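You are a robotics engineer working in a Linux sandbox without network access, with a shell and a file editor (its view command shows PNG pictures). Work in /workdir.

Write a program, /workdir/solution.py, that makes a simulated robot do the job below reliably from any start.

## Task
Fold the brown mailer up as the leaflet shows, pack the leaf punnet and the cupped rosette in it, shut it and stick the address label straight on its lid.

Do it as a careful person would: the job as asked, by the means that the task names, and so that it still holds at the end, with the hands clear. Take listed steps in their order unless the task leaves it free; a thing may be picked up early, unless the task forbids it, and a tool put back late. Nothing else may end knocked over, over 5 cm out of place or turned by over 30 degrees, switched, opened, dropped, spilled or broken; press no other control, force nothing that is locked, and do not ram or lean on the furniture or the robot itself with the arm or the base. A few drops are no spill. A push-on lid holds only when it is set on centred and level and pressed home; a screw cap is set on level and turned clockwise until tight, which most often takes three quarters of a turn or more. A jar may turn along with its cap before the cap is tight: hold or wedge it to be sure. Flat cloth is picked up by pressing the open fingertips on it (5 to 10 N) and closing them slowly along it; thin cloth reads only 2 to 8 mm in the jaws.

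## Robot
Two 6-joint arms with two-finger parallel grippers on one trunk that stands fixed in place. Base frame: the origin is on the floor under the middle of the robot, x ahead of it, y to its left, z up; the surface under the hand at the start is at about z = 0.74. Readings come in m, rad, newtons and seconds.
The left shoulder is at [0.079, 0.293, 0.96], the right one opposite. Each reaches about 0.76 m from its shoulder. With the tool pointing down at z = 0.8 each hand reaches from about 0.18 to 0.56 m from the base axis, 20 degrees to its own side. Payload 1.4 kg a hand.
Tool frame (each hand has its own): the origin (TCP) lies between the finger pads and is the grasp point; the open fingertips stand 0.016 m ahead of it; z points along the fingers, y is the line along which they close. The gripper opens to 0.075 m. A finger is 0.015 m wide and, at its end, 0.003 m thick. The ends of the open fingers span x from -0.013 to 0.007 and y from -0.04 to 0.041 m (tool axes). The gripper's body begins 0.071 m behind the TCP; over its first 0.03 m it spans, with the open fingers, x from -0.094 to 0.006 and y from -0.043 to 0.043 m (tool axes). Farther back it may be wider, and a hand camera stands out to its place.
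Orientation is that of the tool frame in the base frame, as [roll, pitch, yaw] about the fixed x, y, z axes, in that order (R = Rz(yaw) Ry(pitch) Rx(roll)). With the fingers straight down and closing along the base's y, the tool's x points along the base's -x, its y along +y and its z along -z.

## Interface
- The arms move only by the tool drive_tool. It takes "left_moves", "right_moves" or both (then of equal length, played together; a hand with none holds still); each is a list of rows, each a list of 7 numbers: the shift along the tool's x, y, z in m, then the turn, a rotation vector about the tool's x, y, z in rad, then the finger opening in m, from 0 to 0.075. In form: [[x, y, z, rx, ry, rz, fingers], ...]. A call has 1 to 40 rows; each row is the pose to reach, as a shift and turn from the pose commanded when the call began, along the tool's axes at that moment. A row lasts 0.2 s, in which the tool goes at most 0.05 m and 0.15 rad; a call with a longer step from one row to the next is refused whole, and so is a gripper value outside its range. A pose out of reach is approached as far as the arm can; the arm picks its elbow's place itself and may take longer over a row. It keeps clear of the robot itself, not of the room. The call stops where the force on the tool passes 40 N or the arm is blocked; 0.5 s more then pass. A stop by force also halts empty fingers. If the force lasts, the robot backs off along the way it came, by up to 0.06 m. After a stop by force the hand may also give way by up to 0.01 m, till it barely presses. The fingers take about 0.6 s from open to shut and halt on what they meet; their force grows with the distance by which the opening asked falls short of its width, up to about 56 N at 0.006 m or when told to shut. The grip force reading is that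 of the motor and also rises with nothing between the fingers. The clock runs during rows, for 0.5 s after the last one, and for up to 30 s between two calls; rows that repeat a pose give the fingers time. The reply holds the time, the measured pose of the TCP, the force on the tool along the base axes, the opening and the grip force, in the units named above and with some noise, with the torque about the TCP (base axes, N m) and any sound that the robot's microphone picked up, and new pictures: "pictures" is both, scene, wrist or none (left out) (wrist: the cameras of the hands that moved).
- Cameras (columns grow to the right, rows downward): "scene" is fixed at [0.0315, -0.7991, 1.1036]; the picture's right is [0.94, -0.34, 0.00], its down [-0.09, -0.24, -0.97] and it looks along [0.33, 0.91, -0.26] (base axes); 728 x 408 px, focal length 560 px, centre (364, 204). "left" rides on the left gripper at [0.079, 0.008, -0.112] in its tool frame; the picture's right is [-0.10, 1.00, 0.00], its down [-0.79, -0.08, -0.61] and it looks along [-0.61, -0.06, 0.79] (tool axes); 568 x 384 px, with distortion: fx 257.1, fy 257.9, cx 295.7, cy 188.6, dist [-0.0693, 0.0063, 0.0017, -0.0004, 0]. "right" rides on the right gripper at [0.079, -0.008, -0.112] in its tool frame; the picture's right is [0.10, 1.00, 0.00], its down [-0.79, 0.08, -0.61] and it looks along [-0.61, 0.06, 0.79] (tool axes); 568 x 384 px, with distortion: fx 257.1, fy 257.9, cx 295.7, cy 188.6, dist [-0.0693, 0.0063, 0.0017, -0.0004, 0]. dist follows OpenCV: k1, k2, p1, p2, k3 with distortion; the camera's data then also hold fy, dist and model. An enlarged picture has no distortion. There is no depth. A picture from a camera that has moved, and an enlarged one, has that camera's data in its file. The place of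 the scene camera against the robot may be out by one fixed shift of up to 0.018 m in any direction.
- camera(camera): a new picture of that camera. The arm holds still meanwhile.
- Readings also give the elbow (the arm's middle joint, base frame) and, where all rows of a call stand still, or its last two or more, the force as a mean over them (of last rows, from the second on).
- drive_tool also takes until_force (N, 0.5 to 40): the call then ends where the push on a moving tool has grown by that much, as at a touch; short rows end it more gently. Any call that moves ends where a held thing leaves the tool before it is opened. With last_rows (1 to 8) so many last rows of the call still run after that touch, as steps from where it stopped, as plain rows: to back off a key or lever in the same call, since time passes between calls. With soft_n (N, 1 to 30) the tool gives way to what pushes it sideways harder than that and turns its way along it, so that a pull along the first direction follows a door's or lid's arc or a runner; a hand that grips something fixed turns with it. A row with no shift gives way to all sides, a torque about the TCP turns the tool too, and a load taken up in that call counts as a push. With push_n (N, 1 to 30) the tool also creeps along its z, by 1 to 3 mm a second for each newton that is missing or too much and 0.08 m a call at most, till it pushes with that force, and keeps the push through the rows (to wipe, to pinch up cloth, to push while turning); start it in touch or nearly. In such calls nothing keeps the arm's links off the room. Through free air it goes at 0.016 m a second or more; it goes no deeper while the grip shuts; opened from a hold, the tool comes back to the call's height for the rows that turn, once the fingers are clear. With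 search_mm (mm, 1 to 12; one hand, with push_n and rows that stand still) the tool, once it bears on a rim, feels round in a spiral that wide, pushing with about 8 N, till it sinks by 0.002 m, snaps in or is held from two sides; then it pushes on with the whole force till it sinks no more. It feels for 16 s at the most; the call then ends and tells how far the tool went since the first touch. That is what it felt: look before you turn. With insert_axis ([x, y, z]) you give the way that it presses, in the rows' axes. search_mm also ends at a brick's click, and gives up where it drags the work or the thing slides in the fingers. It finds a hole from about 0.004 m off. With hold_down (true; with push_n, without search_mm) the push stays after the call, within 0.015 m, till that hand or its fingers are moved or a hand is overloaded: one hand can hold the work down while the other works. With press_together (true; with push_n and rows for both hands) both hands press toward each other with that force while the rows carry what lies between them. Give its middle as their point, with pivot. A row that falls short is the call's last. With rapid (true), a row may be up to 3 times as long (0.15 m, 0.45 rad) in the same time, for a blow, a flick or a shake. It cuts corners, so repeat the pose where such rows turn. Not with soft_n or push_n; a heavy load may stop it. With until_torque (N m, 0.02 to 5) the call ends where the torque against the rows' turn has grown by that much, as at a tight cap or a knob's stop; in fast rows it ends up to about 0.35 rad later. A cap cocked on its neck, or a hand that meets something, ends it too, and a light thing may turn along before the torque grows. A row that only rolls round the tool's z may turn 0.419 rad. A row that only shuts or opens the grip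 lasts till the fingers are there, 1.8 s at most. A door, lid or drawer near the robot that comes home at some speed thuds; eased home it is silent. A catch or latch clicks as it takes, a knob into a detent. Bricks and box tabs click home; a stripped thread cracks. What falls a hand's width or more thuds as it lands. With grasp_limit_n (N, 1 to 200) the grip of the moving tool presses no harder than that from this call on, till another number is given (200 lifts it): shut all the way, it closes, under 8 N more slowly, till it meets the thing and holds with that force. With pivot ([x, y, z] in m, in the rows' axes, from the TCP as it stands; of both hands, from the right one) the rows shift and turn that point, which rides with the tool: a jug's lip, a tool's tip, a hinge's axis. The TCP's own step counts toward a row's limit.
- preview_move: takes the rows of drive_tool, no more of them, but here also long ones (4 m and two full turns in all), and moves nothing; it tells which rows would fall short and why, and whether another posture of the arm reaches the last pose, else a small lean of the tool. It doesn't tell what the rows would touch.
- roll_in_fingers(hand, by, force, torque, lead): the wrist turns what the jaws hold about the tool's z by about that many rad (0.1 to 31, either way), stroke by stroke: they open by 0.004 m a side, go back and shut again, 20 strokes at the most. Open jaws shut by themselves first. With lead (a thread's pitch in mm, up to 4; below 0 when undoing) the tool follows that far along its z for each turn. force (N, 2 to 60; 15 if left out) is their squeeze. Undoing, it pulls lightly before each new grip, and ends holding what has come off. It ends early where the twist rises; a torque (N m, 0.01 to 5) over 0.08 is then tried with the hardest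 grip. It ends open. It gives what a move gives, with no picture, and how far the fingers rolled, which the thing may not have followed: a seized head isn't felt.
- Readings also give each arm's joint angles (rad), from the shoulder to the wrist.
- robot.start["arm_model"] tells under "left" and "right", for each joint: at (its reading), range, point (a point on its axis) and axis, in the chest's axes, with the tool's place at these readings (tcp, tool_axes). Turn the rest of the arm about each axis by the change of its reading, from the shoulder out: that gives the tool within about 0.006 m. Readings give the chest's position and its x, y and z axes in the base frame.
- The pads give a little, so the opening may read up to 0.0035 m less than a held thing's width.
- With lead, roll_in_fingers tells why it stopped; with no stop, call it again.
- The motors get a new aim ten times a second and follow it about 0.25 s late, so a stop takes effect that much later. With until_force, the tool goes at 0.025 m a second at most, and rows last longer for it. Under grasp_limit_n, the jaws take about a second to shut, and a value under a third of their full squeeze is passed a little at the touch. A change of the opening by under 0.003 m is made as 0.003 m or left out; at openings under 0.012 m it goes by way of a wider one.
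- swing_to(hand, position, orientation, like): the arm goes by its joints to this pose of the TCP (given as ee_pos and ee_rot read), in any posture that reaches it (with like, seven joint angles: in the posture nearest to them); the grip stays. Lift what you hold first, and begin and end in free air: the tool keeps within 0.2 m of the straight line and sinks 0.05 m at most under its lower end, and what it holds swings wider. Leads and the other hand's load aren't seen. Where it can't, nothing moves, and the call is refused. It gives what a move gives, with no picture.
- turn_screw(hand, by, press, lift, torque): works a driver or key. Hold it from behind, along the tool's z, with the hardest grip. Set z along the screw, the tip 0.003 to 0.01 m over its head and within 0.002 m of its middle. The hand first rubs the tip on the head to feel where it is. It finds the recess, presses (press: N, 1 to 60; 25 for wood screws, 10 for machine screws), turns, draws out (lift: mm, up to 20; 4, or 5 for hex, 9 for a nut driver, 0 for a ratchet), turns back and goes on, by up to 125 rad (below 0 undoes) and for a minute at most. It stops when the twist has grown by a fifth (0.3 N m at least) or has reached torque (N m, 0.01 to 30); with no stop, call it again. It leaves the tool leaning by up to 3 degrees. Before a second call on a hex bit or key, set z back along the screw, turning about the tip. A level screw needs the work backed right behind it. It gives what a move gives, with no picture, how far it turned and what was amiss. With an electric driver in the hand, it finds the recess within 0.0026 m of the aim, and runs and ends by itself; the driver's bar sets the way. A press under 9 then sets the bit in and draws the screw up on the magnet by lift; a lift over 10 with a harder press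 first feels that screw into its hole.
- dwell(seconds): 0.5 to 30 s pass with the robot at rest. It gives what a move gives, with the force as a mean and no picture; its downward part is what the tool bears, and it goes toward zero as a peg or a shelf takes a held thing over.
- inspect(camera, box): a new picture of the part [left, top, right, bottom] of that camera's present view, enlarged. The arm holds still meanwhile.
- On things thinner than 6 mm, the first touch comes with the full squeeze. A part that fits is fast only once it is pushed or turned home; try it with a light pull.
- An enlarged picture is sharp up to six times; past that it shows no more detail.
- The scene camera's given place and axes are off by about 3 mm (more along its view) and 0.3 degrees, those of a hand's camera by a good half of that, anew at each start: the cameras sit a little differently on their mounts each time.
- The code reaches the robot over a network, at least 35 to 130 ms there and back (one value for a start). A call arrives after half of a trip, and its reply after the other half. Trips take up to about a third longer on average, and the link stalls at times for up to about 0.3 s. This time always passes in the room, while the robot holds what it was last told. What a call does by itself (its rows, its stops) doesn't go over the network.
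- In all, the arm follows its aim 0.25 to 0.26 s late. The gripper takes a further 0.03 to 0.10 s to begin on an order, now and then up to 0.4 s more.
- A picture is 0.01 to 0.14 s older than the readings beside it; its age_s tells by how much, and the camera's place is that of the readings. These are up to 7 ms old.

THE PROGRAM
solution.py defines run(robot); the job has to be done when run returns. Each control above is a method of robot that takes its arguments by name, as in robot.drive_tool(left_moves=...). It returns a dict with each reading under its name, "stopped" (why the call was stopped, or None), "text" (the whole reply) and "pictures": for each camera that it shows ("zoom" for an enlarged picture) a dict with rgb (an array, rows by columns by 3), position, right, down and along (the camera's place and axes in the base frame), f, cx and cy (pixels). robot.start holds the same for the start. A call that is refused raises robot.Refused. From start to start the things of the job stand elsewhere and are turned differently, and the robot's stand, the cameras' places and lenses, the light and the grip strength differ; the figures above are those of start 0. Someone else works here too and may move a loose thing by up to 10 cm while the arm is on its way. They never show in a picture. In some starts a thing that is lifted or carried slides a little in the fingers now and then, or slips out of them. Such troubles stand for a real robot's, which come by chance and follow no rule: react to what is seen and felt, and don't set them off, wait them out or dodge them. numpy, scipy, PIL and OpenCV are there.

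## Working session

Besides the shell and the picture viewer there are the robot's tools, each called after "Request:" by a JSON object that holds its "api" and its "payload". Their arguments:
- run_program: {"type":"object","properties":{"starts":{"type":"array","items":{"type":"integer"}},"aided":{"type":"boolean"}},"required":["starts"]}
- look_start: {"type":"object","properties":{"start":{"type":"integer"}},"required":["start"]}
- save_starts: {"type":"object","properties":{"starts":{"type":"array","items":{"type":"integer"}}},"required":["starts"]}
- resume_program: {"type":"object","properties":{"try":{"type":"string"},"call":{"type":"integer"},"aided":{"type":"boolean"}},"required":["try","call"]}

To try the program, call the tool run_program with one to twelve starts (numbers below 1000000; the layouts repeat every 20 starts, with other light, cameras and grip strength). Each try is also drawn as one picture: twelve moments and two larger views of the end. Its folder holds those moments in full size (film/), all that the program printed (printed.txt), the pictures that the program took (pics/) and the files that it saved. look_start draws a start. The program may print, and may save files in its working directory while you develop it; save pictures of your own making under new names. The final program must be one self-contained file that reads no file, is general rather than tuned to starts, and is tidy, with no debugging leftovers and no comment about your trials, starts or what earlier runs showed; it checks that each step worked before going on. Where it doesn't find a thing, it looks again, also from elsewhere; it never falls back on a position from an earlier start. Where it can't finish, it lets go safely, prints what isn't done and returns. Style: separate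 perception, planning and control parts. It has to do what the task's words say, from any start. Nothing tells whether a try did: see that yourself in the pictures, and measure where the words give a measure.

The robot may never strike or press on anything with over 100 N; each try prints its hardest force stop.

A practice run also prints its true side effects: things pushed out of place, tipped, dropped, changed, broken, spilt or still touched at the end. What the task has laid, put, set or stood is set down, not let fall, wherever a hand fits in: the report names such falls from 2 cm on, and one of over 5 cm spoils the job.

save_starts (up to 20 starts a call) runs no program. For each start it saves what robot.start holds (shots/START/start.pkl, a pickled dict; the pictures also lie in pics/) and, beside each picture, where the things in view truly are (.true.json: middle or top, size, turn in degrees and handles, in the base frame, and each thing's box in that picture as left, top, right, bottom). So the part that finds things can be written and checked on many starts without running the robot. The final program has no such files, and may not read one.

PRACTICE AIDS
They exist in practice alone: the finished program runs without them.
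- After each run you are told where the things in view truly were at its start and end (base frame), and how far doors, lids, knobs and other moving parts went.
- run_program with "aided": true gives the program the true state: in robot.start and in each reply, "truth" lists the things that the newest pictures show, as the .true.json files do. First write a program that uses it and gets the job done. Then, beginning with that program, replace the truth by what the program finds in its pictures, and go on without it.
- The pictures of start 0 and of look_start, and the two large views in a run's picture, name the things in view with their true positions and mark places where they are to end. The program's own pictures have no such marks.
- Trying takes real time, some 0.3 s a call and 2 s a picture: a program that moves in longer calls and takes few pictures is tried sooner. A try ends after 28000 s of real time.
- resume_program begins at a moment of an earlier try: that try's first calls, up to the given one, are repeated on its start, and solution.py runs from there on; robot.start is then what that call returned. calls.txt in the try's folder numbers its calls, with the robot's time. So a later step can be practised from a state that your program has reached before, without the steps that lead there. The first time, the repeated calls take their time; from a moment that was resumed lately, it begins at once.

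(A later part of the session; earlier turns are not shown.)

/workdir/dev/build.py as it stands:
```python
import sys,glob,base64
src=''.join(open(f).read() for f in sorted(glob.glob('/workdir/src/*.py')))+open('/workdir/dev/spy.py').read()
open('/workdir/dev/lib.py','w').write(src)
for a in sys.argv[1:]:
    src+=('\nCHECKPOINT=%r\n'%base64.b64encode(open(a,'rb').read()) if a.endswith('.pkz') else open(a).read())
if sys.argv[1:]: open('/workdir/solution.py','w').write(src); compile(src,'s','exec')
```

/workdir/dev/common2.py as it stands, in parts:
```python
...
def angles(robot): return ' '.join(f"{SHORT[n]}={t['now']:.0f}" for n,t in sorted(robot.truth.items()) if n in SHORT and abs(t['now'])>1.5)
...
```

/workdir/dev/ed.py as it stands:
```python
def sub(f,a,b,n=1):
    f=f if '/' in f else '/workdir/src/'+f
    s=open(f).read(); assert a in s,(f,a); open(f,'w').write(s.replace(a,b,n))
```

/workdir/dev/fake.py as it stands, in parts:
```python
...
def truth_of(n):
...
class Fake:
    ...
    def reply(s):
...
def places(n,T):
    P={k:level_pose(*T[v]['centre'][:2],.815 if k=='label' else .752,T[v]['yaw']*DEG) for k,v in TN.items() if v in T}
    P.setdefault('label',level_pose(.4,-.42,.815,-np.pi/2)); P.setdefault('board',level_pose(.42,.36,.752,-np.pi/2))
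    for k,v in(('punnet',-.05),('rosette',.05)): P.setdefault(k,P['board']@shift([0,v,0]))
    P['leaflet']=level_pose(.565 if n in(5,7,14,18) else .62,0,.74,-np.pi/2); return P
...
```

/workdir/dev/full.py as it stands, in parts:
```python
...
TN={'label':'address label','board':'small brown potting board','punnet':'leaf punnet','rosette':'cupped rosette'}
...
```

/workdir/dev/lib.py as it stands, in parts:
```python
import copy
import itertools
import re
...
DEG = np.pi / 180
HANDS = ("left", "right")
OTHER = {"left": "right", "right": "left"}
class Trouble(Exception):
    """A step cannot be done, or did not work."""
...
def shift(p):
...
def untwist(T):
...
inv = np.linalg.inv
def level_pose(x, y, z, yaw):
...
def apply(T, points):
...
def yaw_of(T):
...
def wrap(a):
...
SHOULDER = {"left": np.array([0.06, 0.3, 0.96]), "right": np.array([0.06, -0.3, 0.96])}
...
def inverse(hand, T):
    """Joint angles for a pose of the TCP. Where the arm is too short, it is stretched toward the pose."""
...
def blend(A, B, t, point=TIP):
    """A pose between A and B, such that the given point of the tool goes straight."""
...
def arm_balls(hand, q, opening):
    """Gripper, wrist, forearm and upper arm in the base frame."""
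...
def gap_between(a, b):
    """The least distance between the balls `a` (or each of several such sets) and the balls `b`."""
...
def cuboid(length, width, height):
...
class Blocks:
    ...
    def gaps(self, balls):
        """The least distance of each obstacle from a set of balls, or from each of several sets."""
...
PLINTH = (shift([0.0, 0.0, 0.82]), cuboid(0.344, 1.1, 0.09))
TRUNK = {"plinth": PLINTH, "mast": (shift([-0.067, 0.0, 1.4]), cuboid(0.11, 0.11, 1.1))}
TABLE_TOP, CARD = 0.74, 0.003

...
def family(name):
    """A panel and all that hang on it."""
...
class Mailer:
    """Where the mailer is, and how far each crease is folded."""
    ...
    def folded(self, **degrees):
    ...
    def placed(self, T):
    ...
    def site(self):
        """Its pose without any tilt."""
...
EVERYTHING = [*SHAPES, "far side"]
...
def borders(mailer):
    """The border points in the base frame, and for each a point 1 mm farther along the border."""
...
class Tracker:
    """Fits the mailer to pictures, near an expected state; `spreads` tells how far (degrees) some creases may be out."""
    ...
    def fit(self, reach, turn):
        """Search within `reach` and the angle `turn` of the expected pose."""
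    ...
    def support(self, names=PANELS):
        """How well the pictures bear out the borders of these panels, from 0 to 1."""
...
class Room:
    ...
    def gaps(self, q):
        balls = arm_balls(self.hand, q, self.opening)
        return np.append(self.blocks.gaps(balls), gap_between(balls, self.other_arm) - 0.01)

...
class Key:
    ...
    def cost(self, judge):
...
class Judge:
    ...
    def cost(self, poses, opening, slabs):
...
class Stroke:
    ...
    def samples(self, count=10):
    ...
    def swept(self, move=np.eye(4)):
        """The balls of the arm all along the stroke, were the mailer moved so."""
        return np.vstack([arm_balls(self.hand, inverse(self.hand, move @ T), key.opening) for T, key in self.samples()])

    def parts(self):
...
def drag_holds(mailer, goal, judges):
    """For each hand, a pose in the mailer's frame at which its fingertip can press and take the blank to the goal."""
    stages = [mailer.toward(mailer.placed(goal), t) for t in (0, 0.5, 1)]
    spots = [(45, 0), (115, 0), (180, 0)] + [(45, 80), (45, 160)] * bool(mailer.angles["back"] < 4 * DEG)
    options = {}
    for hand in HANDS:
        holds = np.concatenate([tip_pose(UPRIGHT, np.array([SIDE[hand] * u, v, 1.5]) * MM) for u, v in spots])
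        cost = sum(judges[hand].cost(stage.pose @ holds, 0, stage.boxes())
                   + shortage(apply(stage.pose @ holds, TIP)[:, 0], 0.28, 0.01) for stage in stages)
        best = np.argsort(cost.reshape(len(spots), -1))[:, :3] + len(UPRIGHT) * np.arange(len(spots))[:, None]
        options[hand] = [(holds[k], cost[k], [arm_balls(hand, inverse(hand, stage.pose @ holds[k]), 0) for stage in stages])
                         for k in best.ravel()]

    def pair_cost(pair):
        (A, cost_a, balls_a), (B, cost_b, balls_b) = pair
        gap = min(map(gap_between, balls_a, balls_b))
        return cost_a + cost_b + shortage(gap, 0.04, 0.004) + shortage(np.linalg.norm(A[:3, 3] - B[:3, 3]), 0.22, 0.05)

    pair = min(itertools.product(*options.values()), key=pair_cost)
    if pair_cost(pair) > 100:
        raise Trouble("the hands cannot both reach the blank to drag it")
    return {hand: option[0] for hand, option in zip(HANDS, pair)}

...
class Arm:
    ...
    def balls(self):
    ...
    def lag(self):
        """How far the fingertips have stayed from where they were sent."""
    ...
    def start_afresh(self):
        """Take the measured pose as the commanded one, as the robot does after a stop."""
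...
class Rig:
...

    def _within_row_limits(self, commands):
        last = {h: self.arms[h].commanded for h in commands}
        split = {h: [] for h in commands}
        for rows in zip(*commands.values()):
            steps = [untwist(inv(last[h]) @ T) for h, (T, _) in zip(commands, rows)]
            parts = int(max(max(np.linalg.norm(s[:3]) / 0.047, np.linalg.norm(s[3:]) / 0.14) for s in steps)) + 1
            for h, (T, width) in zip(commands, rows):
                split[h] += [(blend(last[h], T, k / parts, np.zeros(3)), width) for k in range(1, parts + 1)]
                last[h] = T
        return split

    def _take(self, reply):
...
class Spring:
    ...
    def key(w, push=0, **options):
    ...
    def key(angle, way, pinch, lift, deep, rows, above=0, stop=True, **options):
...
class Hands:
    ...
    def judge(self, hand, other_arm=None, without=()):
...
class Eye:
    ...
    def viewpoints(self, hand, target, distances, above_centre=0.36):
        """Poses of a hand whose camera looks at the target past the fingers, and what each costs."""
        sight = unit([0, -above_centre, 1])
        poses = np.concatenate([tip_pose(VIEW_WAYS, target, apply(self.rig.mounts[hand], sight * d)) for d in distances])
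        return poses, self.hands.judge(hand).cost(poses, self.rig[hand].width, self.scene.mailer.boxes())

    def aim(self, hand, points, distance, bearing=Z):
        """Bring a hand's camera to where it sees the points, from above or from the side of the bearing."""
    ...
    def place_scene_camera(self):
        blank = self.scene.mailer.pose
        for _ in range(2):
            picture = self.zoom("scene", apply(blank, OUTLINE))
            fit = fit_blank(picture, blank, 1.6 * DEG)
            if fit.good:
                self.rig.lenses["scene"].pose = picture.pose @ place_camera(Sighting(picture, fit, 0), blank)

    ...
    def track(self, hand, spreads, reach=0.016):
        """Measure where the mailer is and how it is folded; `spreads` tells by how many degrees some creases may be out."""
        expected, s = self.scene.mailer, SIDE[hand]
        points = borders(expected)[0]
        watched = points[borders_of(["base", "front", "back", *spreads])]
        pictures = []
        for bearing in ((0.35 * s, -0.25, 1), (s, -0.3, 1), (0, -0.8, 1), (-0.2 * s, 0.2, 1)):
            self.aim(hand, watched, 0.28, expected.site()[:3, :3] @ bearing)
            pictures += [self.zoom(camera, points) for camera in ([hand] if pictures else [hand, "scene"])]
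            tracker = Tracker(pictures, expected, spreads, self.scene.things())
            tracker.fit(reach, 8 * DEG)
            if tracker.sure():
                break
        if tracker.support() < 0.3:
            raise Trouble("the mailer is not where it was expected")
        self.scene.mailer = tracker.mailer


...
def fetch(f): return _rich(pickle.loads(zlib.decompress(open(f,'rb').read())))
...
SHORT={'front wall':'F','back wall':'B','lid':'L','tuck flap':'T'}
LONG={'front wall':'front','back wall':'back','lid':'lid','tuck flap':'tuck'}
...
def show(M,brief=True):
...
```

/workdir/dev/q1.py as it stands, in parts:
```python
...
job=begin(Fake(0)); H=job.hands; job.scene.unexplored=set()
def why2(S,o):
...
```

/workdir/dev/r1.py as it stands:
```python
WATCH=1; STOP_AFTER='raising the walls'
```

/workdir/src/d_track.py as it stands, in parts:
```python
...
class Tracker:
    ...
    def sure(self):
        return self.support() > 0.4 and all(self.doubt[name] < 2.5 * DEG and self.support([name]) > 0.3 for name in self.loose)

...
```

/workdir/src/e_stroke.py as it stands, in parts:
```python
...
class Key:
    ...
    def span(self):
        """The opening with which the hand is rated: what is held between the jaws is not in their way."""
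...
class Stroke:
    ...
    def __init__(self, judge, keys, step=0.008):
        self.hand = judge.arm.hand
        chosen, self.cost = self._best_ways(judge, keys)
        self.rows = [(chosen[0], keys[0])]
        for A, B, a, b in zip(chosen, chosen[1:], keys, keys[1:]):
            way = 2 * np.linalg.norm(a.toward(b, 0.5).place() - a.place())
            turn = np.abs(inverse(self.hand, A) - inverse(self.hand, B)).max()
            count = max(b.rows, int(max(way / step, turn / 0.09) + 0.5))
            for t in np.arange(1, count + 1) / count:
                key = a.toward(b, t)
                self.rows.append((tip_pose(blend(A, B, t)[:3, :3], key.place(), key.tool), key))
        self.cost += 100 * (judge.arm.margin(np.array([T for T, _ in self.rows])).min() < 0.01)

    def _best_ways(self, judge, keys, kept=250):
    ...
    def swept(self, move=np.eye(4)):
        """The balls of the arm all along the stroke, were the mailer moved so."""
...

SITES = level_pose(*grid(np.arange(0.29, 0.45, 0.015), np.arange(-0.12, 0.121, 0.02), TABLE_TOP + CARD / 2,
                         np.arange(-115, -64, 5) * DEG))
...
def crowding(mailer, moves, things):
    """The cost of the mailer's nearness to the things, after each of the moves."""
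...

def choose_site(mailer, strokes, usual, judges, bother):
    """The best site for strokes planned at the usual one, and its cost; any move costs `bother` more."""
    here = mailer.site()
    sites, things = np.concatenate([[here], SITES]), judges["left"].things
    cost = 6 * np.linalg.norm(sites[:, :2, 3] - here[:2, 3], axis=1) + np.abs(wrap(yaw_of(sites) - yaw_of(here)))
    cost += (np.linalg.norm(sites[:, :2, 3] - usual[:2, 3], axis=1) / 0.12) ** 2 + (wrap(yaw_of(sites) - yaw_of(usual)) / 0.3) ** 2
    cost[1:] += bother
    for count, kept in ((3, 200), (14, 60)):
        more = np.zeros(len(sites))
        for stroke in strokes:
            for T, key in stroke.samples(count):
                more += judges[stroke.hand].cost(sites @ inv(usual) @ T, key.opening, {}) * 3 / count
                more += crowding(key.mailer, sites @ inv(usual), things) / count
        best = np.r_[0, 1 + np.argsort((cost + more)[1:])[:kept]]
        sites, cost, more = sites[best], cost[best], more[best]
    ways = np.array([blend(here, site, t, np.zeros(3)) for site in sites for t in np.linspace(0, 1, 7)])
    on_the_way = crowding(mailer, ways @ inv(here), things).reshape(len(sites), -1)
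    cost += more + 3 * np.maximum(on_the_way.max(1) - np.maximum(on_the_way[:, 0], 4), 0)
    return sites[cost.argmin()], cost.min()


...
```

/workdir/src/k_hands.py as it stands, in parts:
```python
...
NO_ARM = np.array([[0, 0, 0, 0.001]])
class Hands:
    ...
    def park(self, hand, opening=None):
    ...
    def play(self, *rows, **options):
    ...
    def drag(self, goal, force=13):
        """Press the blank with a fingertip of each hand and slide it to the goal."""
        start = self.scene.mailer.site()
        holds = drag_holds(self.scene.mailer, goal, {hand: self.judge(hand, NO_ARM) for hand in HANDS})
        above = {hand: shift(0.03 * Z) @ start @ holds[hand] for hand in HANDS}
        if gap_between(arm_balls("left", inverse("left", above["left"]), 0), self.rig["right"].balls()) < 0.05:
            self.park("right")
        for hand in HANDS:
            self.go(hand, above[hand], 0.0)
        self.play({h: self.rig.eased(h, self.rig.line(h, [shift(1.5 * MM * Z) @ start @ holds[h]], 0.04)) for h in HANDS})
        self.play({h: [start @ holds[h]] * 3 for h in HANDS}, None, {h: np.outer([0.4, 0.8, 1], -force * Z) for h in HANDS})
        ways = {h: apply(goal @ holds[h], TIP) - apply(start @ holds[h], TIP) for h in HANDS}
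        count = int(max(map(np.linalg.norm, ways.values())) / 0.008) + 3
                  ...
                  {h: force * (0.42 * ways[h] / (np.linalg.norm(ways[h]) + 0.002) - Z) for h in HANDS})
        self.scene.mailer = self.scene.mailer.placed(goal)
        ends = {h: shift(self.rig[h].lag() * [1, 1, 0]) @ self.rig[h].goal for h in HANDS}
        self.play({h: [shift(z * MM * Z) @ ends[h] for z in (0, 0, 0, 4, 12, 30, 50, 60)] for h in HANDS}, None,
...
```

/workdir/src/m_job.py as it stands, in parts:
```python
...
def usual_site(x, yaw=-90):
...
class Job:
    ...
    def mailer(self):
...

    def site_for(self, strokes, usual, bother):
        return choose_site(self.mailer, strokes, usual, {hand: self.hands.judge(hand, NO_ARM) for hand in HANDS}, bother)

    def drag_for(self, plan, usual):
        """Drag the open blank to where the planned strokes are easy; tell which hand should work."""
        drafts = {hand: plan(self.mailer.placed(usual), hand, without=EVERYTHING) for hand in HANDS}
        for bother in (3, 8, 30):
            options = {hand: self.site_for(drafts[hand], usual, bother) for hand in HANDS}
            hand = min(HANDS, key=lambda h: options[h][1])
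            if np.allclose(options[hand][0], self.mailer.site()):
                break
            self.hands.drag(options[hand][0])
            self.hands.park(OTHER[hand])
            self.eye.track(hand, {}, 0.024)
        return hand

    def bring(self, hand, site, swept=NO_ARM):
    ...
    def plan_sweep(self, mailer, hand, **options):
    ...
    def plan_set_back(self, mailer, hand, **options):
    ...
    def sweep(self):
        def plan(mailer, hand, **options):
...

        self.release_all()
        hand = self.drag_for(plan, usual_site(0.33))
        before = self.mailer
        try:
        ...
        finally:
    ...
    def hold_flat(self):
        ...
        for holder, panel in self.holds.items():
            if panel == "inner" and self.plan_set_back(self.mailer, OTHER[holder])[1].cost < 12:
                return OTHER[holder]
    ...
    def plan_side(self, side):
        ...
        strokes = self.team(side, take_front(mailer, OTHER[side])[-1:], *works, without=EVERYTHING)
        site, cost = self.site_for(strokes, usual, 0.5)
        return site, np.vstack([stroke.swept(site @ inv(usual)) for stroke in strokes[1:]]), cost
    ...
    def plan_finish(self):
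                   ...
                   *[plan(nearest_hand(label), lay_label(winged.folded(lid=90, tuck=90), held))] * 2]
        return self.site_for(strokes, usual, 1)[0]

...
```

```bash
cd /workdir/dev; cat > ed1.py <<'E'
from ed import sub
sub('e_stroke.py','''        """The balls of the arm all along the stroke, were the mailer moved so."""
        return np.vstack([arm_balls(self.hand, inverse(self.hand, move @ T), key.opening) for T, key in self.samples()])
''','''        """Balls that fill the room which the arm and the moving panels need, were the mailer moved so."""
        arm = [arm_balls(self.hand, inverse(self.hand, move @ T), key.opening) for T, key in self.samples()]
        points = np.array([borders(key.mailer)[0, ::6] for _, key in self.samples(16)])
        moving = points[np.linalg.norm(points - points[0], axis=2) > 0.03]
        return np.vstack([*arm, np.pad(apply(move, moving), ((0, 0), (0, 1)), constant_values=-0.008)])
''')
sub('b_body.py','''TRUNK = {"plinth": PLINTH, "mast": (shift([-0.067, 0.0, 1.4]), cuboid(0.11, 0.11, 1.1))}
''','''TRUNK = {"plinth": PLINTH, "mast": (shift([-0.067, 0.0, 1.4]), cuboid(0.11, 0.11, 1.1)),
         **{hand + " shoulder": (shift(SHOULDER[hand]), cuboid(0.14, 0.14, 0.16)) for hand in HANDS}}
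''')
sub('e_plan.py','''np.append(self.blocks.gaps(balls), gap_between(balls, self.other_arm) - 0.01)''','''np.append(self.blocks.gaps(balls[:-5]), gap_between(balls, self.other_arm) - 0.03)''')
sub('f_ctl.py','''                for hand in HANDS:
                    if self.reply["stopped"] or hand + " hand out of reach" in text:
                        self.arms[hand].start_afresh()
                return False
''','''                for hand in HANDS:
                    if self.reply["stopped"]:
                        self.arms[hand].start_afresh()
                    elif hand + " hand out of reach" in text:
                        self._anchor(hand)
                return False
''')
sub('f_ctl.py','''    def _within_row_limits(self''','''    def _anchor(self, hand):
        """After a row fell short the commanded pose is unknown: make it the measured one."""
        self.arms[hand].start_afresh()
        with contextlib.suppress(self.robot.Refused):
            self._take(self.robot.swing_to(hand=hand, position=self.reply[hand + "_ee_pos"], orientation=self.reply[hand + "_ee_rot"]))

    def _within_row_limits(self''')
sub('a_geom.py','import copy\n','import contextlib\nimport copy\n')
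sub('l_eye.py','''        return poses, self.hands.judge(hand).cost(poses''','''        judge = self.hands.judge(hand, self.rig[OTHER[hand]].balls() + [0, 0, 0, 0.025])
        return poses, judge.cost(poses''')
sub('l_eye.py','''            self.aim(hand, watched, 0.28, expected.site()[:3, :3] @ bearing)
            pictures +=''','''            with contextlib.suppress(Trouble):
                self.aim(hand, watched, 0.28, expected.site()[:3, :3] @ bearing)
            pictures +=''')
E
python3 ed1.py; python3 build.py; cat > t9.py <<'E'
from lib import *
import glob,time
def differ(M,t,names):
    d=untwist(inv(t.pose)@M.pose); k={v:SHORT[n] for n,v in LONG.items()}
    a={k[n]:(M.angles[n]-t.angles[n])/DEG for n in names}
    return '%.1f %.1f %.1f° '%(*d[:2]*1000,d[5]/DEG)+' '.join(f'{n}{x:+.0f}' for n,x in a.items() if abs(x)>1.5)
for f in sorted(glob.glob('../runs/09[79]_start0/tr_*.pkz')):
    pics,exp,spr,things,a,t,seen=fetch(f)
    for p in pics: p.depth=p.depth.astype(np.float32)
    print(f[8:],show(t))
    for n in range(2,len(pics)+1):
        tr=Tracker(pics[:n],exp,spr,things); tr.fit(a[0] if a else .016,8*DEG)
        print('   ',n,'s%.2f'%tr.support(),' '.join(f'{k}:{tr.doubt[k]/DEG:.1f}/{tr.support([k]):.2f}' for k in tr.loose),'|',differ(tr.mailer,t,[LONG[n] for n in seen if n in LONG]))
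E
python3 t9.py
```

```text
097_start0/tr_0082.pkz  (289 -17 0 -105.5)
    2 s0.64  | -1.0 0.6 0.2° 
097_start0/tr_0088.pkz  (289 -17 0 -105.5)
    2 s0.64  | 1.7 -0.4 0.3° 
097_start0/tr_0112.pkz B=19 L=5 rw=31 (289 -17 0 -105.5)
    2 s0.54 back:1.3/0.00 lid:1.4/0.00 | -0.6 0.8 0.0° rw-32 L-2
    3 s0.56 back:1.2/0.00 lid:1.2/0.00 | -0.3 0.9 0.1° rw-32 L-2
097_start0/tr_0124.pkz B=19 L=5 rw=31 (289 -17 0 -105.5)
    2 s0.37 back:1.4/0.25 lid:1.5/0.22 tuck:1.4/0.24 left back ear:1.8/0.44 left wing:1.8/0.17 right back ear:1.4/0.36 right wing:1.1/0.28 | 0.1 0.5 0.0° B-3 rw-5 L+20 rbe-10 lbe+3 T-30 lw-8
    3 s0.53 back:1.4/0.27 lid:5.8/0.02 tuck:27.7/0.00 left back ear:1.5/0.27 left wing:35.0/0.00 right back ear:1.7/0.07 right wing:9.9/0.06 | 0.2 1.0 0.1° B-94 L-25 T-2
    4 s0.59 back:1.0/0.00 lid:1.2/0.34 tuck:1.1/0.61 left back ear:1.3/0.57 left wing:1.0/0.58 right back ear:1.0/0.52 right wing:0.8/0.45 | 0.2 0.6 0.1° B+4 rw-2 L-4
    5 s0.61 back:0.8/0.00 lid:0.9/0.35 tuck:1.1/0.59 left back ear:1.1/0.59 left wing:0.9/0.58 right back ear:0.9/0.58 right wing:0.7/0.54 | 0.4 0.5 0.1° rw-2 T-5
097_start0/tr_0129.pkz B=19 L=5 rw=31 (289 -17 0 -105.5)
    2 s0.58  | 0.2 0.1 0.2° 
097_start0/tr_0158.pkz B=21 L=6 rw=38 (289 -18 0 -105.6)
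    2 s0.58 back:1.1/0.00 lid:1.1/0.27 | -0.9 0.7 0.1° rw-6 B+2 L-2
    3 s0.59 back:1.0/0.00 lid:1.0/0.33 | -0.6 0.9 0.1° rw-5 B+2 L-2
097_start0/tr_0168.pkz B=21 L=6 rw=38 (289 -18 0 -105.6)
    2 s0.47 back:1.3/0.36 lid:1.8/0.23 tuck:2.3/0.45 left back ear:1.8/0.39 left wing:1.5/0.31 right back ear:1.8/0.29 right wing:1.2/0.30 | 0.4 0.6 -0.0° rw-9 B+10 L-11 rbe-23 T-7 lw-9 lbe-5
    3 s0.50 back:1.7/0.29 lid:5.7/0.08 tuck:17.8/0.04 left back ear:1.9/0.18 left wing:35.0/0.00 right back ear:1.5/0.10 right wing:7.1/0.07 | 0.4 0.9 0.1° rw-3 B-93 L-27 T-4
    4 s0.55 back:0.9/0.40 lid:1.1/0.32 tuck:1.2/0.51 left back ear:1.3/0.55 left wing:1.0/0.54 right back ear:1.0/0.52 right wing:0.6/0.45 | 0.5 0.6 0.1° rw-4 B+4 L-3 T-6 lw-3
099_start0/tr_0081.pkz  (291 1 0 -105.1)
    2 s0.64  | -0.9 0.6 -0.0° 
099_start0/tr_0090.pkz  (291 1 0 -105.1)
    2 s0.64  | 0.2 -0.2 0.0° 
099_start0/tr_0126.pkz B=29 rw=8 (290 0 0 -105.2)
    2 s0.56 back:1.2/0.40 lid:1.1/0.00 right wing:0.8/0.58 | -0.8 0.6 -0.1° 
    3 s0.55 back:1.0/0.42 lid:1.0/0.00 right wing:0.6/0.58 | -0.1 0.4 -0.0° 
    4 s0.56 back:0.9/0.43 lid:0.9/0.00 right wing:0.6/0.57 | 0.2 0.5 -0.0° 
099_start0/tr_0144.pkz B=27 rw=8 (324 -17 0 -93.9)
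    2 s0.59  | -0.1 0.9 0.1° 
099_start0/tr_0182.pkz F=54 B=24 rw=8 (323 -16 0 -94.2)
    2 s0.54 front:0.5/0.45 back:1.4/0.00 lid:1.8/0.00 | 0.4 0.3 0.0° 
    3 s0.53 front:0.4/0.46 back:1.3/0.00 lid:1.5/0.00 | 0.7 0.2 0.0° 
    4 s0.54 front:0.4/0.48 back:1.0/0.00 lid:1.3/0.00 | 0.7 -0.0 0.0° 
    5 s0.55 front:0.3/0.48 back:0.8/0.42 lid:1.1/0.00 | 0.3 0.1 0.1° B+2 L-2
099_start0/tr_0222.pkz F=53 B=42 rw=-14 (302 -14 -0 -88.1)
    2 s0.35 front:0.6/0.37 back:2.8/0.40 lid:4.7/0.00 left wing:3.5/-0.00 | 0.0 2.4 0.8° rw+22 lw+2 F-3 B+32 L-8
    3 s0.47 front:0.4/0.34 back:0.9/0.42 lid:1.4/0.00 left wing:1.5/0.57 | 0.4 1.6 0.4° rw+22 F-2 B+4 L-4
    4 s0.49 front:0.3/0.39 back:0.9/0.49 lid:1.4/0.00 left wing:1.5/0.59 | 0.3 1.7 0.5° rw+22 F-2 B+4 L-4
    5 s0.50 front:0.3/0.43 back:0.7/0.49 lid:1.2/0.00 left wing:1.4/0.58 | 0.1 1.7 0.5° rw+22 F-2 B+5 L-5
099_start0/tr_0256.pkz F=53 B=42 L=4 rw=-19 (282 -15 -0 -82.3)
    2 s0.49 front:0.6/0.45 back:1.1/0.43 lid:1.7/0.00 left wing:1.7/0.40 | 2.5 0.5 0.0° rw+5 B+5 L-7 lw+2 T-2
    3 s0.38 front:0.5/0.50 back:0.7/0.41 lid:0.9/0.00 left wing:0.6/0.27 | 1.7 1.2 -0.1° rw+5 F-2 B+66 L-9 lw+3 T-2
    4 s0.50 front:0.3/0.49 back:0.9/0.51 lid:1.4/0.00 left wing:1.5/0.48 | 1.2 0.9 -0.1° rw+5 B+6 L-7 T-2
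    5 s0.46 front:0.3/0.48 back:0.8/0.49 lid:1.2/0.00 left wing:1.5/0.42 | 1.0 1.1 -0.3° rw+5 F-3 B+7 L-9 T-2
099_start0/tr_0289.pkz F=53 B=102 L=13 rbe=-29 rw=-54 (283 -15 0 -82.4)
    2 s0.49 front:0.4/0.42 back:0.6/0.45 lid:0.9/0.00 left wing:0.7/0.41 | 0.4 -0.4 0.2° rbe+29 rw+35
    3 s0.49 front:0.4/0.40 back:0.5/0.53 lid:0.7/0.00 left wing:0.5/0.47 | 0.3 -0.1 0.3° rbe+29 rw+35
    4 s0.48 front:0.3/0.47 back:0.4/0.50 lid:0.6/0.00 left wing:0.4/0.45 | 0.6 -0.3 0.3° rbe+29 rw+35
    5 s0.49 front:0.3/0.49 back:0.4/0.56 lid:0.5/0.00 left wing:0.4/0.46 | 0.8 -0.3 0.3° rbe+29 rw+35
```

```bash
cd /workdir/dev; python3 - <<'E'
from ed import sub
sub('d_track.py','self.support([name]) > 0.3','self.support(family(name)) > 0.36')
E
echo "WATCH=1" > r1.py; python3 build.py full.py r1.py ../runs/097_start0/ck_0068.pkz; (for n in 0 7 11; do python3 fake.py $n > /tmp/fake$n.txt 2>&1; done &)
```

```text
(no output)
```

Request:
{"api": "resume_program", "payload": {"try": "097_start0", "call": 68, "aided": true}}

```text
start 0: the program ran to its end; ended at 637 s after 167 calls; force stops 0; side effects: none; picture: runs/102_start0/film.png
truly, at the start (base frame, m): brown mailer middle [0.26, -0.028, 0.741], turned -127.0 degrees; leaf punnet middle [0.474, 0.295, 0.76], turned 32.0 degrees; brown mailer inside top [0.263, -0.03, 0.743], turned -127.0 degrees; cupped rosette middle [0.421, 0.38, 0.763], turned 32.0 degrees; address label middle [0.339, -0.344, 0.815], turned -90.0 degrees; brown mailer back wall middle [0.324, -0.077, 0.741], turned to -0.0 degrees (shut 90.0, open 0.0); brown mailer right back ear middle [0.262, -0.156, 0.741], turned to 0.0 degrees (shut 90.0, open 0.0); brown mailer left inner wall middle [0.371, 0.119, 0.741],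 turned to -0.0 degrees (shut 90.0, open 0.0); brown mailer lid middle [0.387, -0.124, 0.741], turned to -0.0 degrees (shut 90.0, open 0.0); brown mailer right lid wing middle [0.329, -0.2, 0.741], turned to 0.0 degrees (shut 90.0, open 0.0); brown mailer left wall top middle [0.35, 0.092, 0.741], turned to -0.0 degrees (shut 90.0, open 0.0); brown mailer right outer wall middle [0.19, -0.12, 0.741], turned to -0.0 degrees (shut 90.0, open 0.0); brown mailer left outer wall middle [0.329, 0.064, 0.741], turned to -0.0 degrees (shut 90.0, open 0.0); brown mailer left front ear middle [0.258, 0.101, 0.741], turned to -0.0 degrees (shut 90.0, open 0.0); brown mailer tuck flap middle [0.447, -0.17, 0.741], turned to -0.0 degrees (shut 90.0, open 0.0); brown mailer left back ear middle [0.384, 0.005, 0.741], turned to 0.0 degrees (shut 90.0, open 0.0)
truly, at the end (base frame, m): brown mailer middle [0.323, -0.007, 0.742], turned -94.0 degrees; leaf punnet middle [0.474, 0.295, 0.76], turned 32.0 degrees; brown mailer inside top [0.327, -0.007, 0.743], turned -94.0 degrees; cupped rosette middle [0.421, 0.38, 0.763], turned 32.0 degrees; address label middle [0.339, -0.344, 0.815], turned -90.0 degrees; brown mailer right outer wall middle [0.316, -0.122, 0.742], turned to 0.6 degrees (shut 90.0, open 0.0); brown mailer right wall top middle [0.314, -0.156, 0.742], turned to -0.1 degrees (shut 90.0, open 0.0); brown mailer right inner wall middle [0.312, -0.19, 0.743], turned to 0.1 degrees (shut 90.0, open 0.0); brown mailer right back ear middle [0.393, -0.113, 0.755], turned to 0.0 degrees (shut 90.0, open 0.0); brown mailer right front ear middle [0.238, -0.103, 0.742], turned to 0.0 degrees (shut 90.0, open 0.0); brown mailer right lid wing middle [0.464, -0.111, 0.791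], turned to 1.3 degrees (shut 90.0, open 0.0); brown mailer back wall middle [0.4, -0.012, 0.756], turned to 26.4 degrees (shut 90.0, open 0.0); brown mailer front wall middle [0.243, -0.002, 0.742], turned to 0.0 degrees (shut 90.0, open 0.0); brown mailer lid middle [0.471, -0.016, 0.791], turned to 0.3 degrees (shut 90.0, open 0.0); label feeder middle [0.386, -0.343, 0.777], turned -90.0 degrees; brown mailer tuck flap middle [0.538, -0.02, 0.825], turned to -0.0 degrees (shut 90.0, open 0.0)
truly, parts that move: brown mailer back wall turns from 90 (shut) to 0 (open) degrees: -0 at the start, -0 to 64.5 on the way, 26.4 at the end; brown mailer right back ear turns from 90 (shut) to 0 (open) degrees: 0 at the start, 0 to 0 on the way, 0 at the end; brown mailer left inner wall turns from 90 (shut) to 0 (open) degrees: -0 at the start, -0 to 0.3 on the way, 0.2 at the end; brown mailer lid turns from 90 (shut) to 0 (open) degrees: -0 at the start, -0 to 10.7 on the way, 0.3 at the end; brown mailer right lid wing turns from 90 (shut) to 0 (open) degrees: 0 at the start, 0 to 10.6 on the way, 1.3 at the end; brown mailer left wall top turns from 90 (shut) to 0 (open) degrees: -0 at the start, -0.3 to -0 on the way, -0.2 at the end; brown mailer right outer wall turns from 90 (shut) to 0 (open) degrees: -0 at the start, -0 to 1.9 on the way, 0.6 at the end; brown mailer left outer wall turns from 90 (shut) to 0 (open) degrees: -0 at the start, -0 to 4.5 on the way, 0 at the end
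the front fold: the right hand has no room for its next stroke; looking again
the front fold: the left hand has no room for its next stroke; looking again
the front fold: the left hand has no room for its next stroke; looking again
the front fold: the right hand has no room for its next stroke; looking again
FAILED in raising the walls Trouble('the front fold did not work')
```

```bash
cd /workdir; ls runs | tail -3; grep -v '^     #' runs/102_start0/dev.txt | cut -c1-200 | head -50; tail -5 /tmp/fake0.txt
```

```text
100_start0
101_start0
102_start0
#68 scoop  t=194
  site (290 40 -85) 4.9
  site (290 0 -100) 4.6
  #82 track r2 s=0.64  (291 1 0 -104.9) | -0.6 0.6 -0.6 0.1°   
  site (290 40 -85) 9.2
  site (292 1 -105) 1.1
  #83 left stroke on base cost 0.4 
  #90 track r2 s=0.62  (291 1 0 -104.9) | -0.3 0.9 -0.5 0.1°   
  #90 right stroke on right wing cost 8.9 
  #122 track r2 s=0.58 B=32 (291 0 0 -104.9) | -0.8 0.8 -0.4 0.1°   
#122 sweep  t=304
  site (320 40 -95) 4.7
  site (320 0 -90) 4.6
  #140 track r2 s=0.59 B=31 (310 -3 0 -95.7) | 0.2 0.5 -0.9 0.0° B+2  
  site (320 40 -95) 9.5
  site (320 0 -90) 9.3
  #155 track r2 s=0.60 B=31 (317 -1 0 -92.7) | -0.2 0.7 -0.9 0.1°   
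  site (320 40 -95) 31.6
  site (318 -1 -93) 1.9
  #156 left stroke on back cost 7.1 
  #159 right stroke on front cost 112.6 {'plinth': 5}
  #162 left stroke on left inner cost 0.2 
  TROUBLE the right hand has no room for its next stroke
  #176 track r3 s=0.49 B=27 (317 -3 0 -92.8) | 2.0 0.4 -1.3 0.1° F+2 rfe+2 B+4 lfe+2  
#176 sweep  t=448
  site (320 40 -90) 4.4
  site (318 -5 -93) 1.5
  #176 left stroke on back cost 107.2 {}
  #176 left stroke on left inner cost 0.2 
  TROUBLE the left hand has no room for its next stroke
  #193 track r3 s=0.61 B=27 (318 -5 0 -93.0) | 0.9 0.8 -1.2 0.0° B+3 L-2  
#193 sweep  t=503
  site (320 40 -95) 4.7
  site (318 -6 -93) 2.2
  #193 left stroke on back cost 107.1 {}
  #193 left stroke on left inner cost 0.2 
  TROUBLE the left hand has no room for its next stroke
  #212 track r4 s=0.61 B=27 (319 -6 0 -93.4) | 0.3 0.6 -1.0 0.1° rfe+5 B+2 lfe+2 L-2  
#212 sweep  t=566
  site (320 40 -95) 4.8
  site (319 -7 -93) 2.1
  #213 left stroke on back cost 6.9 
  #218 right stroke on front cost 113.3 {'plinth': 105}
  #221 left stroke on left inner cost 0.2 
  TROUBLE the right hand has no room for its next stroke
  #235 track r3 s=0.60 B=26 (319 -8 0 -93.5) | 0.4 0.9 -1.5 0.1° rfe+3 B+3 L-3  
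Traceback (most recent call last):
  File "solution.py", line 2803, in go_on
    DEV['stage']=n; stages[n]()
                    ~~~~~~~~~^^
done sticking the label on
#315 end real 51 t=985
```

```bash
cd /workdir/dev; cat > ed1.py <<'E'
from ed import sub
sub('e_stroke.py','constant_values=-0.008','constant_values=-0.014')
sub('e_stroke.py','''        chosen, self.cost = self._best_ways(judge, keys)
        self.rows = [(chosen[0], keys[0])]
''','''        chosen, self.cost = self._best_ways(judge, keys)
        self.corners = list(zip(chosen, keys))
        self.rows = self.corners[:1]
''')
sub('e_stroke.py','''def choose_site(mailer, strokes, usual, judges, bother):
    """The best site for strokes planned at the usual one, and its cost; any move costs `bother` more."""
    here = mailer.site()
    sites, things = np.concatenate([[here], SITES]), judges["left"].things
    cost = 6 * np.linalg.norm(sites[:, :2, 3] - here[:2, 3], axis=1) + np.abs(wrap(yaw_of(sites) - yaw_of(here)))
    cost += (np.linalg.norm(sites[:, :2, 3] - usual[:2, 3], axis=1) / 0.12) ** 2 + (wrap(yaw_of(sites) - yaw_of(usual)) / 0.3) ** 2
    cost[1:] += bother
    for count, kept in ((3, 200), (14, 60)):
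        more = np.zeros(len(sites))
        for stroke in strokes:
            for T, key in stroke.samples(count):
                more += judges[stroke.hand].cost(sites @ inv(usual) @ T, key.opening, {}) * 3 / count
                more += crowding(key.mailer, sites @ inv(usual), things) / count
        best = np.r_[0, 1 + np.argsort((cost + more)[1:])[:kept]]
        sites, cost, more = sites[best], cost[best], more[best]
    ways = np.array([blend(here, site, t, np.zeros(3)) for site in sites for t in np.linspace(0, 1, 7)])
    on_the_way = crowding(mailer, ways @ inv(here), things).reshape(len(sites), -1)
    cost += more + 3 * np.maximum(on_the_way.max(1) - np.maximum(on_the_way[:, 0], 4), 0)
    return sites[cost.argmin()], cost.min()
''','''def choose_site(mailer, strokes, usual, judges):
    """The best site for strokes planned at the usual one, even if the mailer ends a little off it, and its cost."""
    here, sites, things = mailer.site(), SITES, judges["left"].things
    cost = 6 * np.linalg.norm(sites[:, :2, 3] - here[:2, 3], axis=1) + np.abs(wrap(yaw_of(sites) - yaw_of(here)))
    cost += (np.linalg.norm(sites[:, :2, 3] - usual[:2, 3], axis=1) / 0.12) ** 2 + (wrap(yaw_of(sites) - yaw_of(usual)) / 0.3) ** 2
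    for every, errors, kept in ((4, [0], 160), (1, [-0.006, 0.006], 60)):
        more = np.zeros(len(sites))
        for stroke, error in itertools.product(strokes, errors):
            moves, corners = shift(error * X) @ sites @ inv(usual), stroke.corners[::every]
            costs = [judges[stroke.hand].cost(moves @ T, key.span(), {}) + crowding(key.mailer, moves, things) / 3 for T, key in corners]
            more += (2 * np.mean(costs, axis=0) + 0.5 * np.max(costs, axis=0)) / len(errors)
        best = np.argsort(cost + more)[:kept]
        sites, cost, more = sites[best], cost[best], more[best]
    ways = np.array([blend(here, site, t, np.zeros(3)) for site in sites for t in np.linspace(0, 1, 7)])
    on_the_way = crowding(mailer, ways @ inv(here), things).reshape(len(sites), -1)
    cost += more + 3 * np.maximum(on_the_way.max(1) - np.maximum(on_the_way[:, 0], 4), 0)
    return sites[cost.argmin()], cost.min()
''')
sub('e_stroke.py','np.arange(0.29, 0.45, 0.015)','np.arange(0.29, 0.445, 0.0125)')
sub('m_job.py','''    def site_for(self, strokes, usual, bother):
        return choose_site(self.mailer, strokes, usual, {hand: self.hands.judge(hand, NO_ARM) for hand in HANDS}, bother)
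''','''    def site_for(self, strokes, usual):
        return choose_site(self.mailer, strokes, usual, {hand: self.hands.judge(hand, NO_ARM) for hand in HANDS})
''')
sub('m_job.py','''        drafts = {hand: plan(self.mailer.placed(usual), hand, without=EVERYTHING) for hand in HANDS}
        for bother in (3, 8, 30):
            options = {hand: self.site_for(drafts[hand], usual, bother) for hand in HANDS}
            hand = min(HANDS, key=lambda h: options[h][1])
            if np.allclose(options[hand][0], self.mailer.site()):
                break
            self.hands.drag(options[hand][0])
            self.hands.park(OTHER[hand])
            self.eye.track(hand, {}, 0.024)
        return hand
''','''        def cost(site, hand):
            crowded = crowding(self.mailer, (site @ inv(self.mailer.site()))[None], self.hands.judge(hand).things)[0]
            return sum(stroke.cost for stroke in plan(self.mailer.placed(site), hand)) + crowded

        sites = {hand: self.site_for(plan(self.mailer.placed(usual), hand, without=EVERYTHING), usual)[0] for hand in HANDS}
        best, worker = min((cost(site, hand), hand) for hand, site in sites.items())
        for bother in (3, 8, 30, 60):
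            here, hand = min((cost(self.mailer.site(), hand), hand) for hand in HANDS)
            if here < min(best + bother, 100):
                return hand
            self.hands.drag(sites[worker])
            self.hands.park(OTHER[worker])
            self.eye.track(worker, {}, 0.024)
        raise Trouble("the blank could not be brought to where there is room")
''')
sub('m_job.py','self.site_for(strokes, usual, 0.5)','self.site_for(strokes, usual)')
sub('m_job.py','self.site_for(strokes, usual, 1)[0]','self.site_for(strokes, usual)[0]')
sub('m_job.py','usual_site(0.33))','usual_site(0.335))')
sub('m_job.py','[1].cost < 12:','[1].cost < 50:')
sub('k_hands.py','''        self.scene.mailer = self.scene.mailer.placed(goal)
        ends =''','''        for _ in range(2):
            self.play({h: [self.rig[h].goal] * 3 for h in HANDS}, None,
                      {h: self.rig[h].push - np.clip(100 * self.rig[h].lag(), -1.5, 1.5) * [1, 1, 0] for h in HANDS})
        self.scene.mailer = self.scene.mailer.placed(goal)
        ends =''')
E
python3 ed1.py; python3 build.py; cat > q2.py <<'E'
from q1 import *
import time
for B in (22,32):
  for x,y,yaw in ((.325,0,-90),(.335,0,-90),(.35,0,-90),(.365,0,-90),(.335,-.04,-90),(.335,0,-100),(.335,0,-80)):
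    M=Mailer(level_pose(x,y,.7415,yaw*DEG)).folded(back=B); h='right'; t=time.time()
    a,b=job.plan_sweep(M,h); c,d=job.plan_set_back(M.folded(front=50),h)
    print(B,x,y,yaw,'%.0f %.0f %.0f %.0f'%(a.cost,b.cost,c.cost,d.cost),why2(a,b.swept()),why2(b,NO_ARM),why2(d,NO_ARM),'%.1fs'%(time.time()-t))
E
python3 q2.py
```

```text
22 0.325 0 -90 3 222 0 3 {'other arm': 113} {'front': 1, 'plinth': 110} {'right wing': 19} 2.0s
22 0.335 0 -90 3 8 0 4 {'other arm': 113} {'front': 1, 'plinth': 2} {'stretch': 1, 'right wing': 19} 1.2s
22 0.35 0 -90 3 5 0 9 {'other arm': 113} {'front': 1} {'stretch': 3, 'right wing': 19} 1.7s
22 0.365 0 -90 3 5 0 18 {'other arm': 113} {'front': 1} {'stretch': 6, 'right wing': 19} 1.5s
22 0.335 -0.04 -90 3 8 0 4 {'other arm': 113} {'front': 1, 'plinth': 2} {'stretch': 1, 'right wing': 19} 1.3s
22 0.335 0 -100 3 115 0 1 {'other arm': 113} {'front': 1, 'plinth': 107} {'right wing': 19} 1.8s
22 0.335 0 -80 3 6 0 370 {'other arm': 113} {'front': 1, 'plinth': 2} {'joints': 117, 'stretch': 19, 'right wing': 19} 1.8s
32 0.325 0 -90 4 6 0 2 {'other arm': 111} {'front': 1} {'right wing': 19} 1.3s
32 0.335 0 -90 4 5 0 3 {'other arm': 111} {'front': 1} {'right wing': 19} 1.7s
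32 0.35 0 -90 4 5 0 5 {'other arm': 111} {'front': 1} {'stretch': 2, 'right wing': 19} 1.8s
32 0.365 0 -90 4 5 0 11 {'other arm': 111} {'front': 1} {'stretch': 4, 'right wing': 19} 1.7s
32 0.335 -0.04 -90 4 6 0 3 {'other arm': 111} {'front': 1} {'right wing': 19} 1.3s
32 0.335 0 -100 4 6 0 1 {'other arm': 111} {'front': 1} {'right wing': 19} 1.7s
32 0.335 0 -80 4 6 0 29 {'other arm': 111} {'front': 1} {'joints': 3, 'stretch': 10, 'lid': 2, 'right wing': 21} 1.8s
```

```bash
cd /workdir/dev; sed -i 's/usual_site(0.335))/usual_site(0.345))/' ../src/m_job.py; python3 build.py; cat > dry.sh <<'E'
#!/bin/bash
# dry runs: prints only the bad lines
cd /workdir/dev
printf '%s\n' "$@" | xargs -P2 -I{} sh -c 'OMP_NUM_THREADS=1 OPENBLAS_NUM_THREADS=1 python3 fake.py {} > /tmp/fake{}.txt 2>&1'
for n in "$@"; do echo "== $n: $(grep -E '^done|^FAILED' /tmp/fake$n.txt) $(tail -1 /tmp/fake$n.txt)"; grep -E "TROUBLE|cost ([3-9][0-9]|[0-9]{3,})\." /tmp/fake$n.txt | cut -c1-150 | head -5; done
E
chmod +x dry.sh; ./dry.sh 0 7 11 15; grep -E 'site|^#' /tmp/fake0.txt | head -40
```

```text
== 0:  
== 7: done sticking the label on #317 end real 67 t=972
  #138 left stroke on left back ear cost 41.7 {'lid': 5, 'rosette': 106}
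== 11: FAILED in folding the sides Trouble('the left back ear fold did not work') #101 end real 47 t=282
  #83 right stroke on base cost 120.9 {}
  TROUBLE the right hand has no room for its next stroke
  #90 right stroke on base cost 120.9 {}
  TROUBLE the right hand has no room for its next stroke
  #94 right stroke on base cost 120.9 {}
== 15: done sticking the label on #319 end real 70 t=978
```

```bash
cd /workdir/dev; tail -8 /tmp/fake0.txt; grep -E 'site|^#|stroke' /tmp/fake11.txt | head -30; grep -E 'site|^#|left back ear' /tmp/fake7.txt | head -40
```

```text
#2 scoop  t=8
  site (290 60 -85) 1.1
  site (290 40 -100) 4.3
  #15 right stroke on base cost 0.4 
  #18 left stroke on left wing cost 7.7 
#32 sweep  t=95
  site (353 80 -65) 64.9
  site (340 60 -100) 5.3
  #49 left stroke on back cost 3.6 
  #51 right stroke on front cost 7.7 
  #60 left stroke on left inner cost 0.1 
#64 set_back  t=187
  #64 right stroke on back cost 1.4 
#79 fold_sides  t=228
  site (315 -20 -110) 12.9
  site (353 120 -90) 382.7
#82 set_ear left back t=233
  site (315 -20 -110) 12.9
  #83 right stroke on base cost 120.9 {}
  TROUBLE the right hand has no room for its next stroke
the left back ear fold: the right hand has no room for its next stroke; looking again
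#89 set_ear left back t=253
  site (315 -20 -110) 12.9
  #90 right stroke on base cost 120.9 {}
  TROUBLE the right hand has no room for its next stroke
the left back ear fold: the right hand has no room for its next stroke; looking again
#93 set_ear left back t=263
  site (315 -20 -110) 12.9
  #94 right stroke on base cost 120.9 {}
  TROUBLE the right hand has no room for its next stroke
#2 scoop  t=6
  site (290 -120 -65) 7.2
  site (290 -80 -90) 3.7
#32 sweep  t=98
  site (353 -100 -75) 27.2
  site (340 -120 -100) 26.1
#62 set_back  t=178
#77 fold_sides  t=217
  site (340 -120 -95) 226.7
  site (365 0 -90) 2.7
#80 set_ear right back t=223
  site (365 0 -90) 2.7
#99 set_ear right front t=299
#105 roll right t=329
#125 set_ear left back t=382
  site (340 -120 -95) 227.0
  #138 left stroke on left back ear cost 41.7 {'lid': 5, 'rosette': 106}
  spring left back ear top 148 rest 93.0 share 0.670
#144 set_ear left front t=451
#150 roll left t=483
#169 pack  t=528
  site (415 -40 -85) 9.7
#182 put_in rosette t=565
#194 put_in punnet t=604
#207 set_wing right t=643
#221 set_wing left t=695
#239 bend_flap  t=756
#258 fold_flap  t=814
#274 tuck_flap  t=847
#295 stick_label  t=890
#317 end real 67 t=972
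```

```bash
cd /workdir/dev; cat > q3.py <<'E'
from fake import *
for n in range(20):
    T=truth_of(n); print(n,' '.join('%s(%.0f %.0f %.0f)'%(k[:3],*np.array(T[v]['centre'][:2])*1000,T[v]['yaw']) for k,v in (TN|{'mailer':'brown mailer','feeder':'label feeder'}).items() if v in T))
E
python3 q3.py; timeout 200 python3 fake.py 0 2>&1 | tail -5
```

```text
0 lab(339 -344 -90) pun(474 295 32) ros(421 380 32) mai(260 -28 -127)
1 lab(419 -427 -106) pun(357 230 -59) ros(442 282 -59) mai(282 -97 -84)
2 lab(473 -264 -121) boa(395 317 88) pun(445 315 88) ros(345 320 88) mai(344 43 -61)
3 lab(467 -353 -100) pun(506 306 120) ros(419 256 120) mai(401 -31 -115)
4 lab(345 -481 -77) boa(425 210 173) pun(431 259 173) ros(419 160 173) mai(319 -107 -66)
5 lab(351 -380 -96) pun(490 351 130) ros(413 287 130) mai(255 -11 -82)
6 lab(333 -387 -119) pun(289 263 -106) ros(386 236 -106) mai(308 -117 -65)
7 lab(309 -474 -103) pun(472 195 174) ros(461 95 174) mai(248 -111 -85)
8 lab(374 -317 -90) pun(538 393 -176) ros(544 293 -176) mai(324 -48 -126)
9 lab(330 -340 -124) boa(452 315 137) pun(486 352 137) ros(418 278 137) mai(331 -24 -119)
10 lab(415 -343 -94) boa(461 295 90) pun(511 295 90) ros(411 295 90) mai(364 -58 -63)
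11 lab(363 -184 -120) pun(440 447 -103) ros(537 424 -103) mai(288 91 -96)
12 lab(343 -409 -71) pun(295 293 -118) ros(384 247 -118) mai(287 -39 -73)
13 lab(445 -249 -119) pun(504 366 53) ros(424 427 53) mai(354 104 -87)
14 lab(330 -283 -123) boa(412 408 9) pun(420 359 9) ros(405 458 9) mai(237 100 -102)
15 lab(427 -359 -126) boa(520 231 178) pun(522 281 178) ros(518 181 178) mai(374 -67 -73) fee(465 -387 -126)
16 lab(336 -424 -81) pun(411 218 -26) ros(454 308 -26) mai(291 -104 -85)
17 lab(436 -326 -116) boa(479 336 -99) pun(430 344 -99) ros(528 328 -99) mai(401 -72 -105)
18 lab(303 -256 -101) boa(363 428 63) pun(408 406 63) ros(319 451 63) mai(255 98 -87)
19 lab(412 -417 -115) pun(397 168 30) ros(346 254 30) mai(342 -130 -58)
  #289 right stroke on base cost 2.9 
  #293 left stroke on base cost 0.2 
  #299 left stroke on base cost 1.6 
done sticking the label on
#306 end real 68 t=946
```

```bash
cd /workdir/dev; python3 - <<'E'
from ed import sub
sub('e_stroke.py','np.arange(-0.12, 0.121, 0.02)','np.arange(-0.2, 0.201, 0.02)')
s=open('fake.py').read()
s=s.replace("P.setdefault('board',level_pose(.42,.36,.752,-np.pi/2))","P.setdefault('board',P['punnet']@shift([0,.05,0]))")
open('fake.py','w').write(s)
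E
python3 build.py; ./dry.sh 7 11 4 19 14 18 1 6; grep -hE 'site' /tmp/fake7.txt | tr '\n' ' '; echo;  grep -hE 'site' /tmp/fake11.txt | tr '\n' ' '
```

```text
== 7: done sticking the label on #317 end real 77 t=976
== 11:  
== 4: FAILED in folding the sides Trouble('the right back ear fold did not work') #99 end real 55 t=278
  #81 left stroke on base cost 120.9 {}
  TROUBLE the left hand has no room for its next stroke
  #88 left stroke on base cost 120.9 {}
  TROUBLE the left hand has no room for its next stroke
  #92 left stroke on base cost 120.9 {}
== 19: done sticking the label on #316 end real 77 t=958
== 14: done sticking the label on #321 end real 82 t=986
== 18: done sticking the label on #305 end real 78 t=945
== 1: done sticking the label on #304 end real 79 t=941
== 6: done sticking the label on #318 end real 77 t=961
  site (290 -160 -65) 10.0   site (290 -120 -90) 4.1   site (340 -140 -80) 29.8   site (340 -180 -95) 31.2   site (340 -180 -95) 15.1   site (328 -20 -75) 6.3   site (328 -20 -75) 6.3   site (340 -180 -95) 15.8   site (428 -80 -90) 15.5 
```

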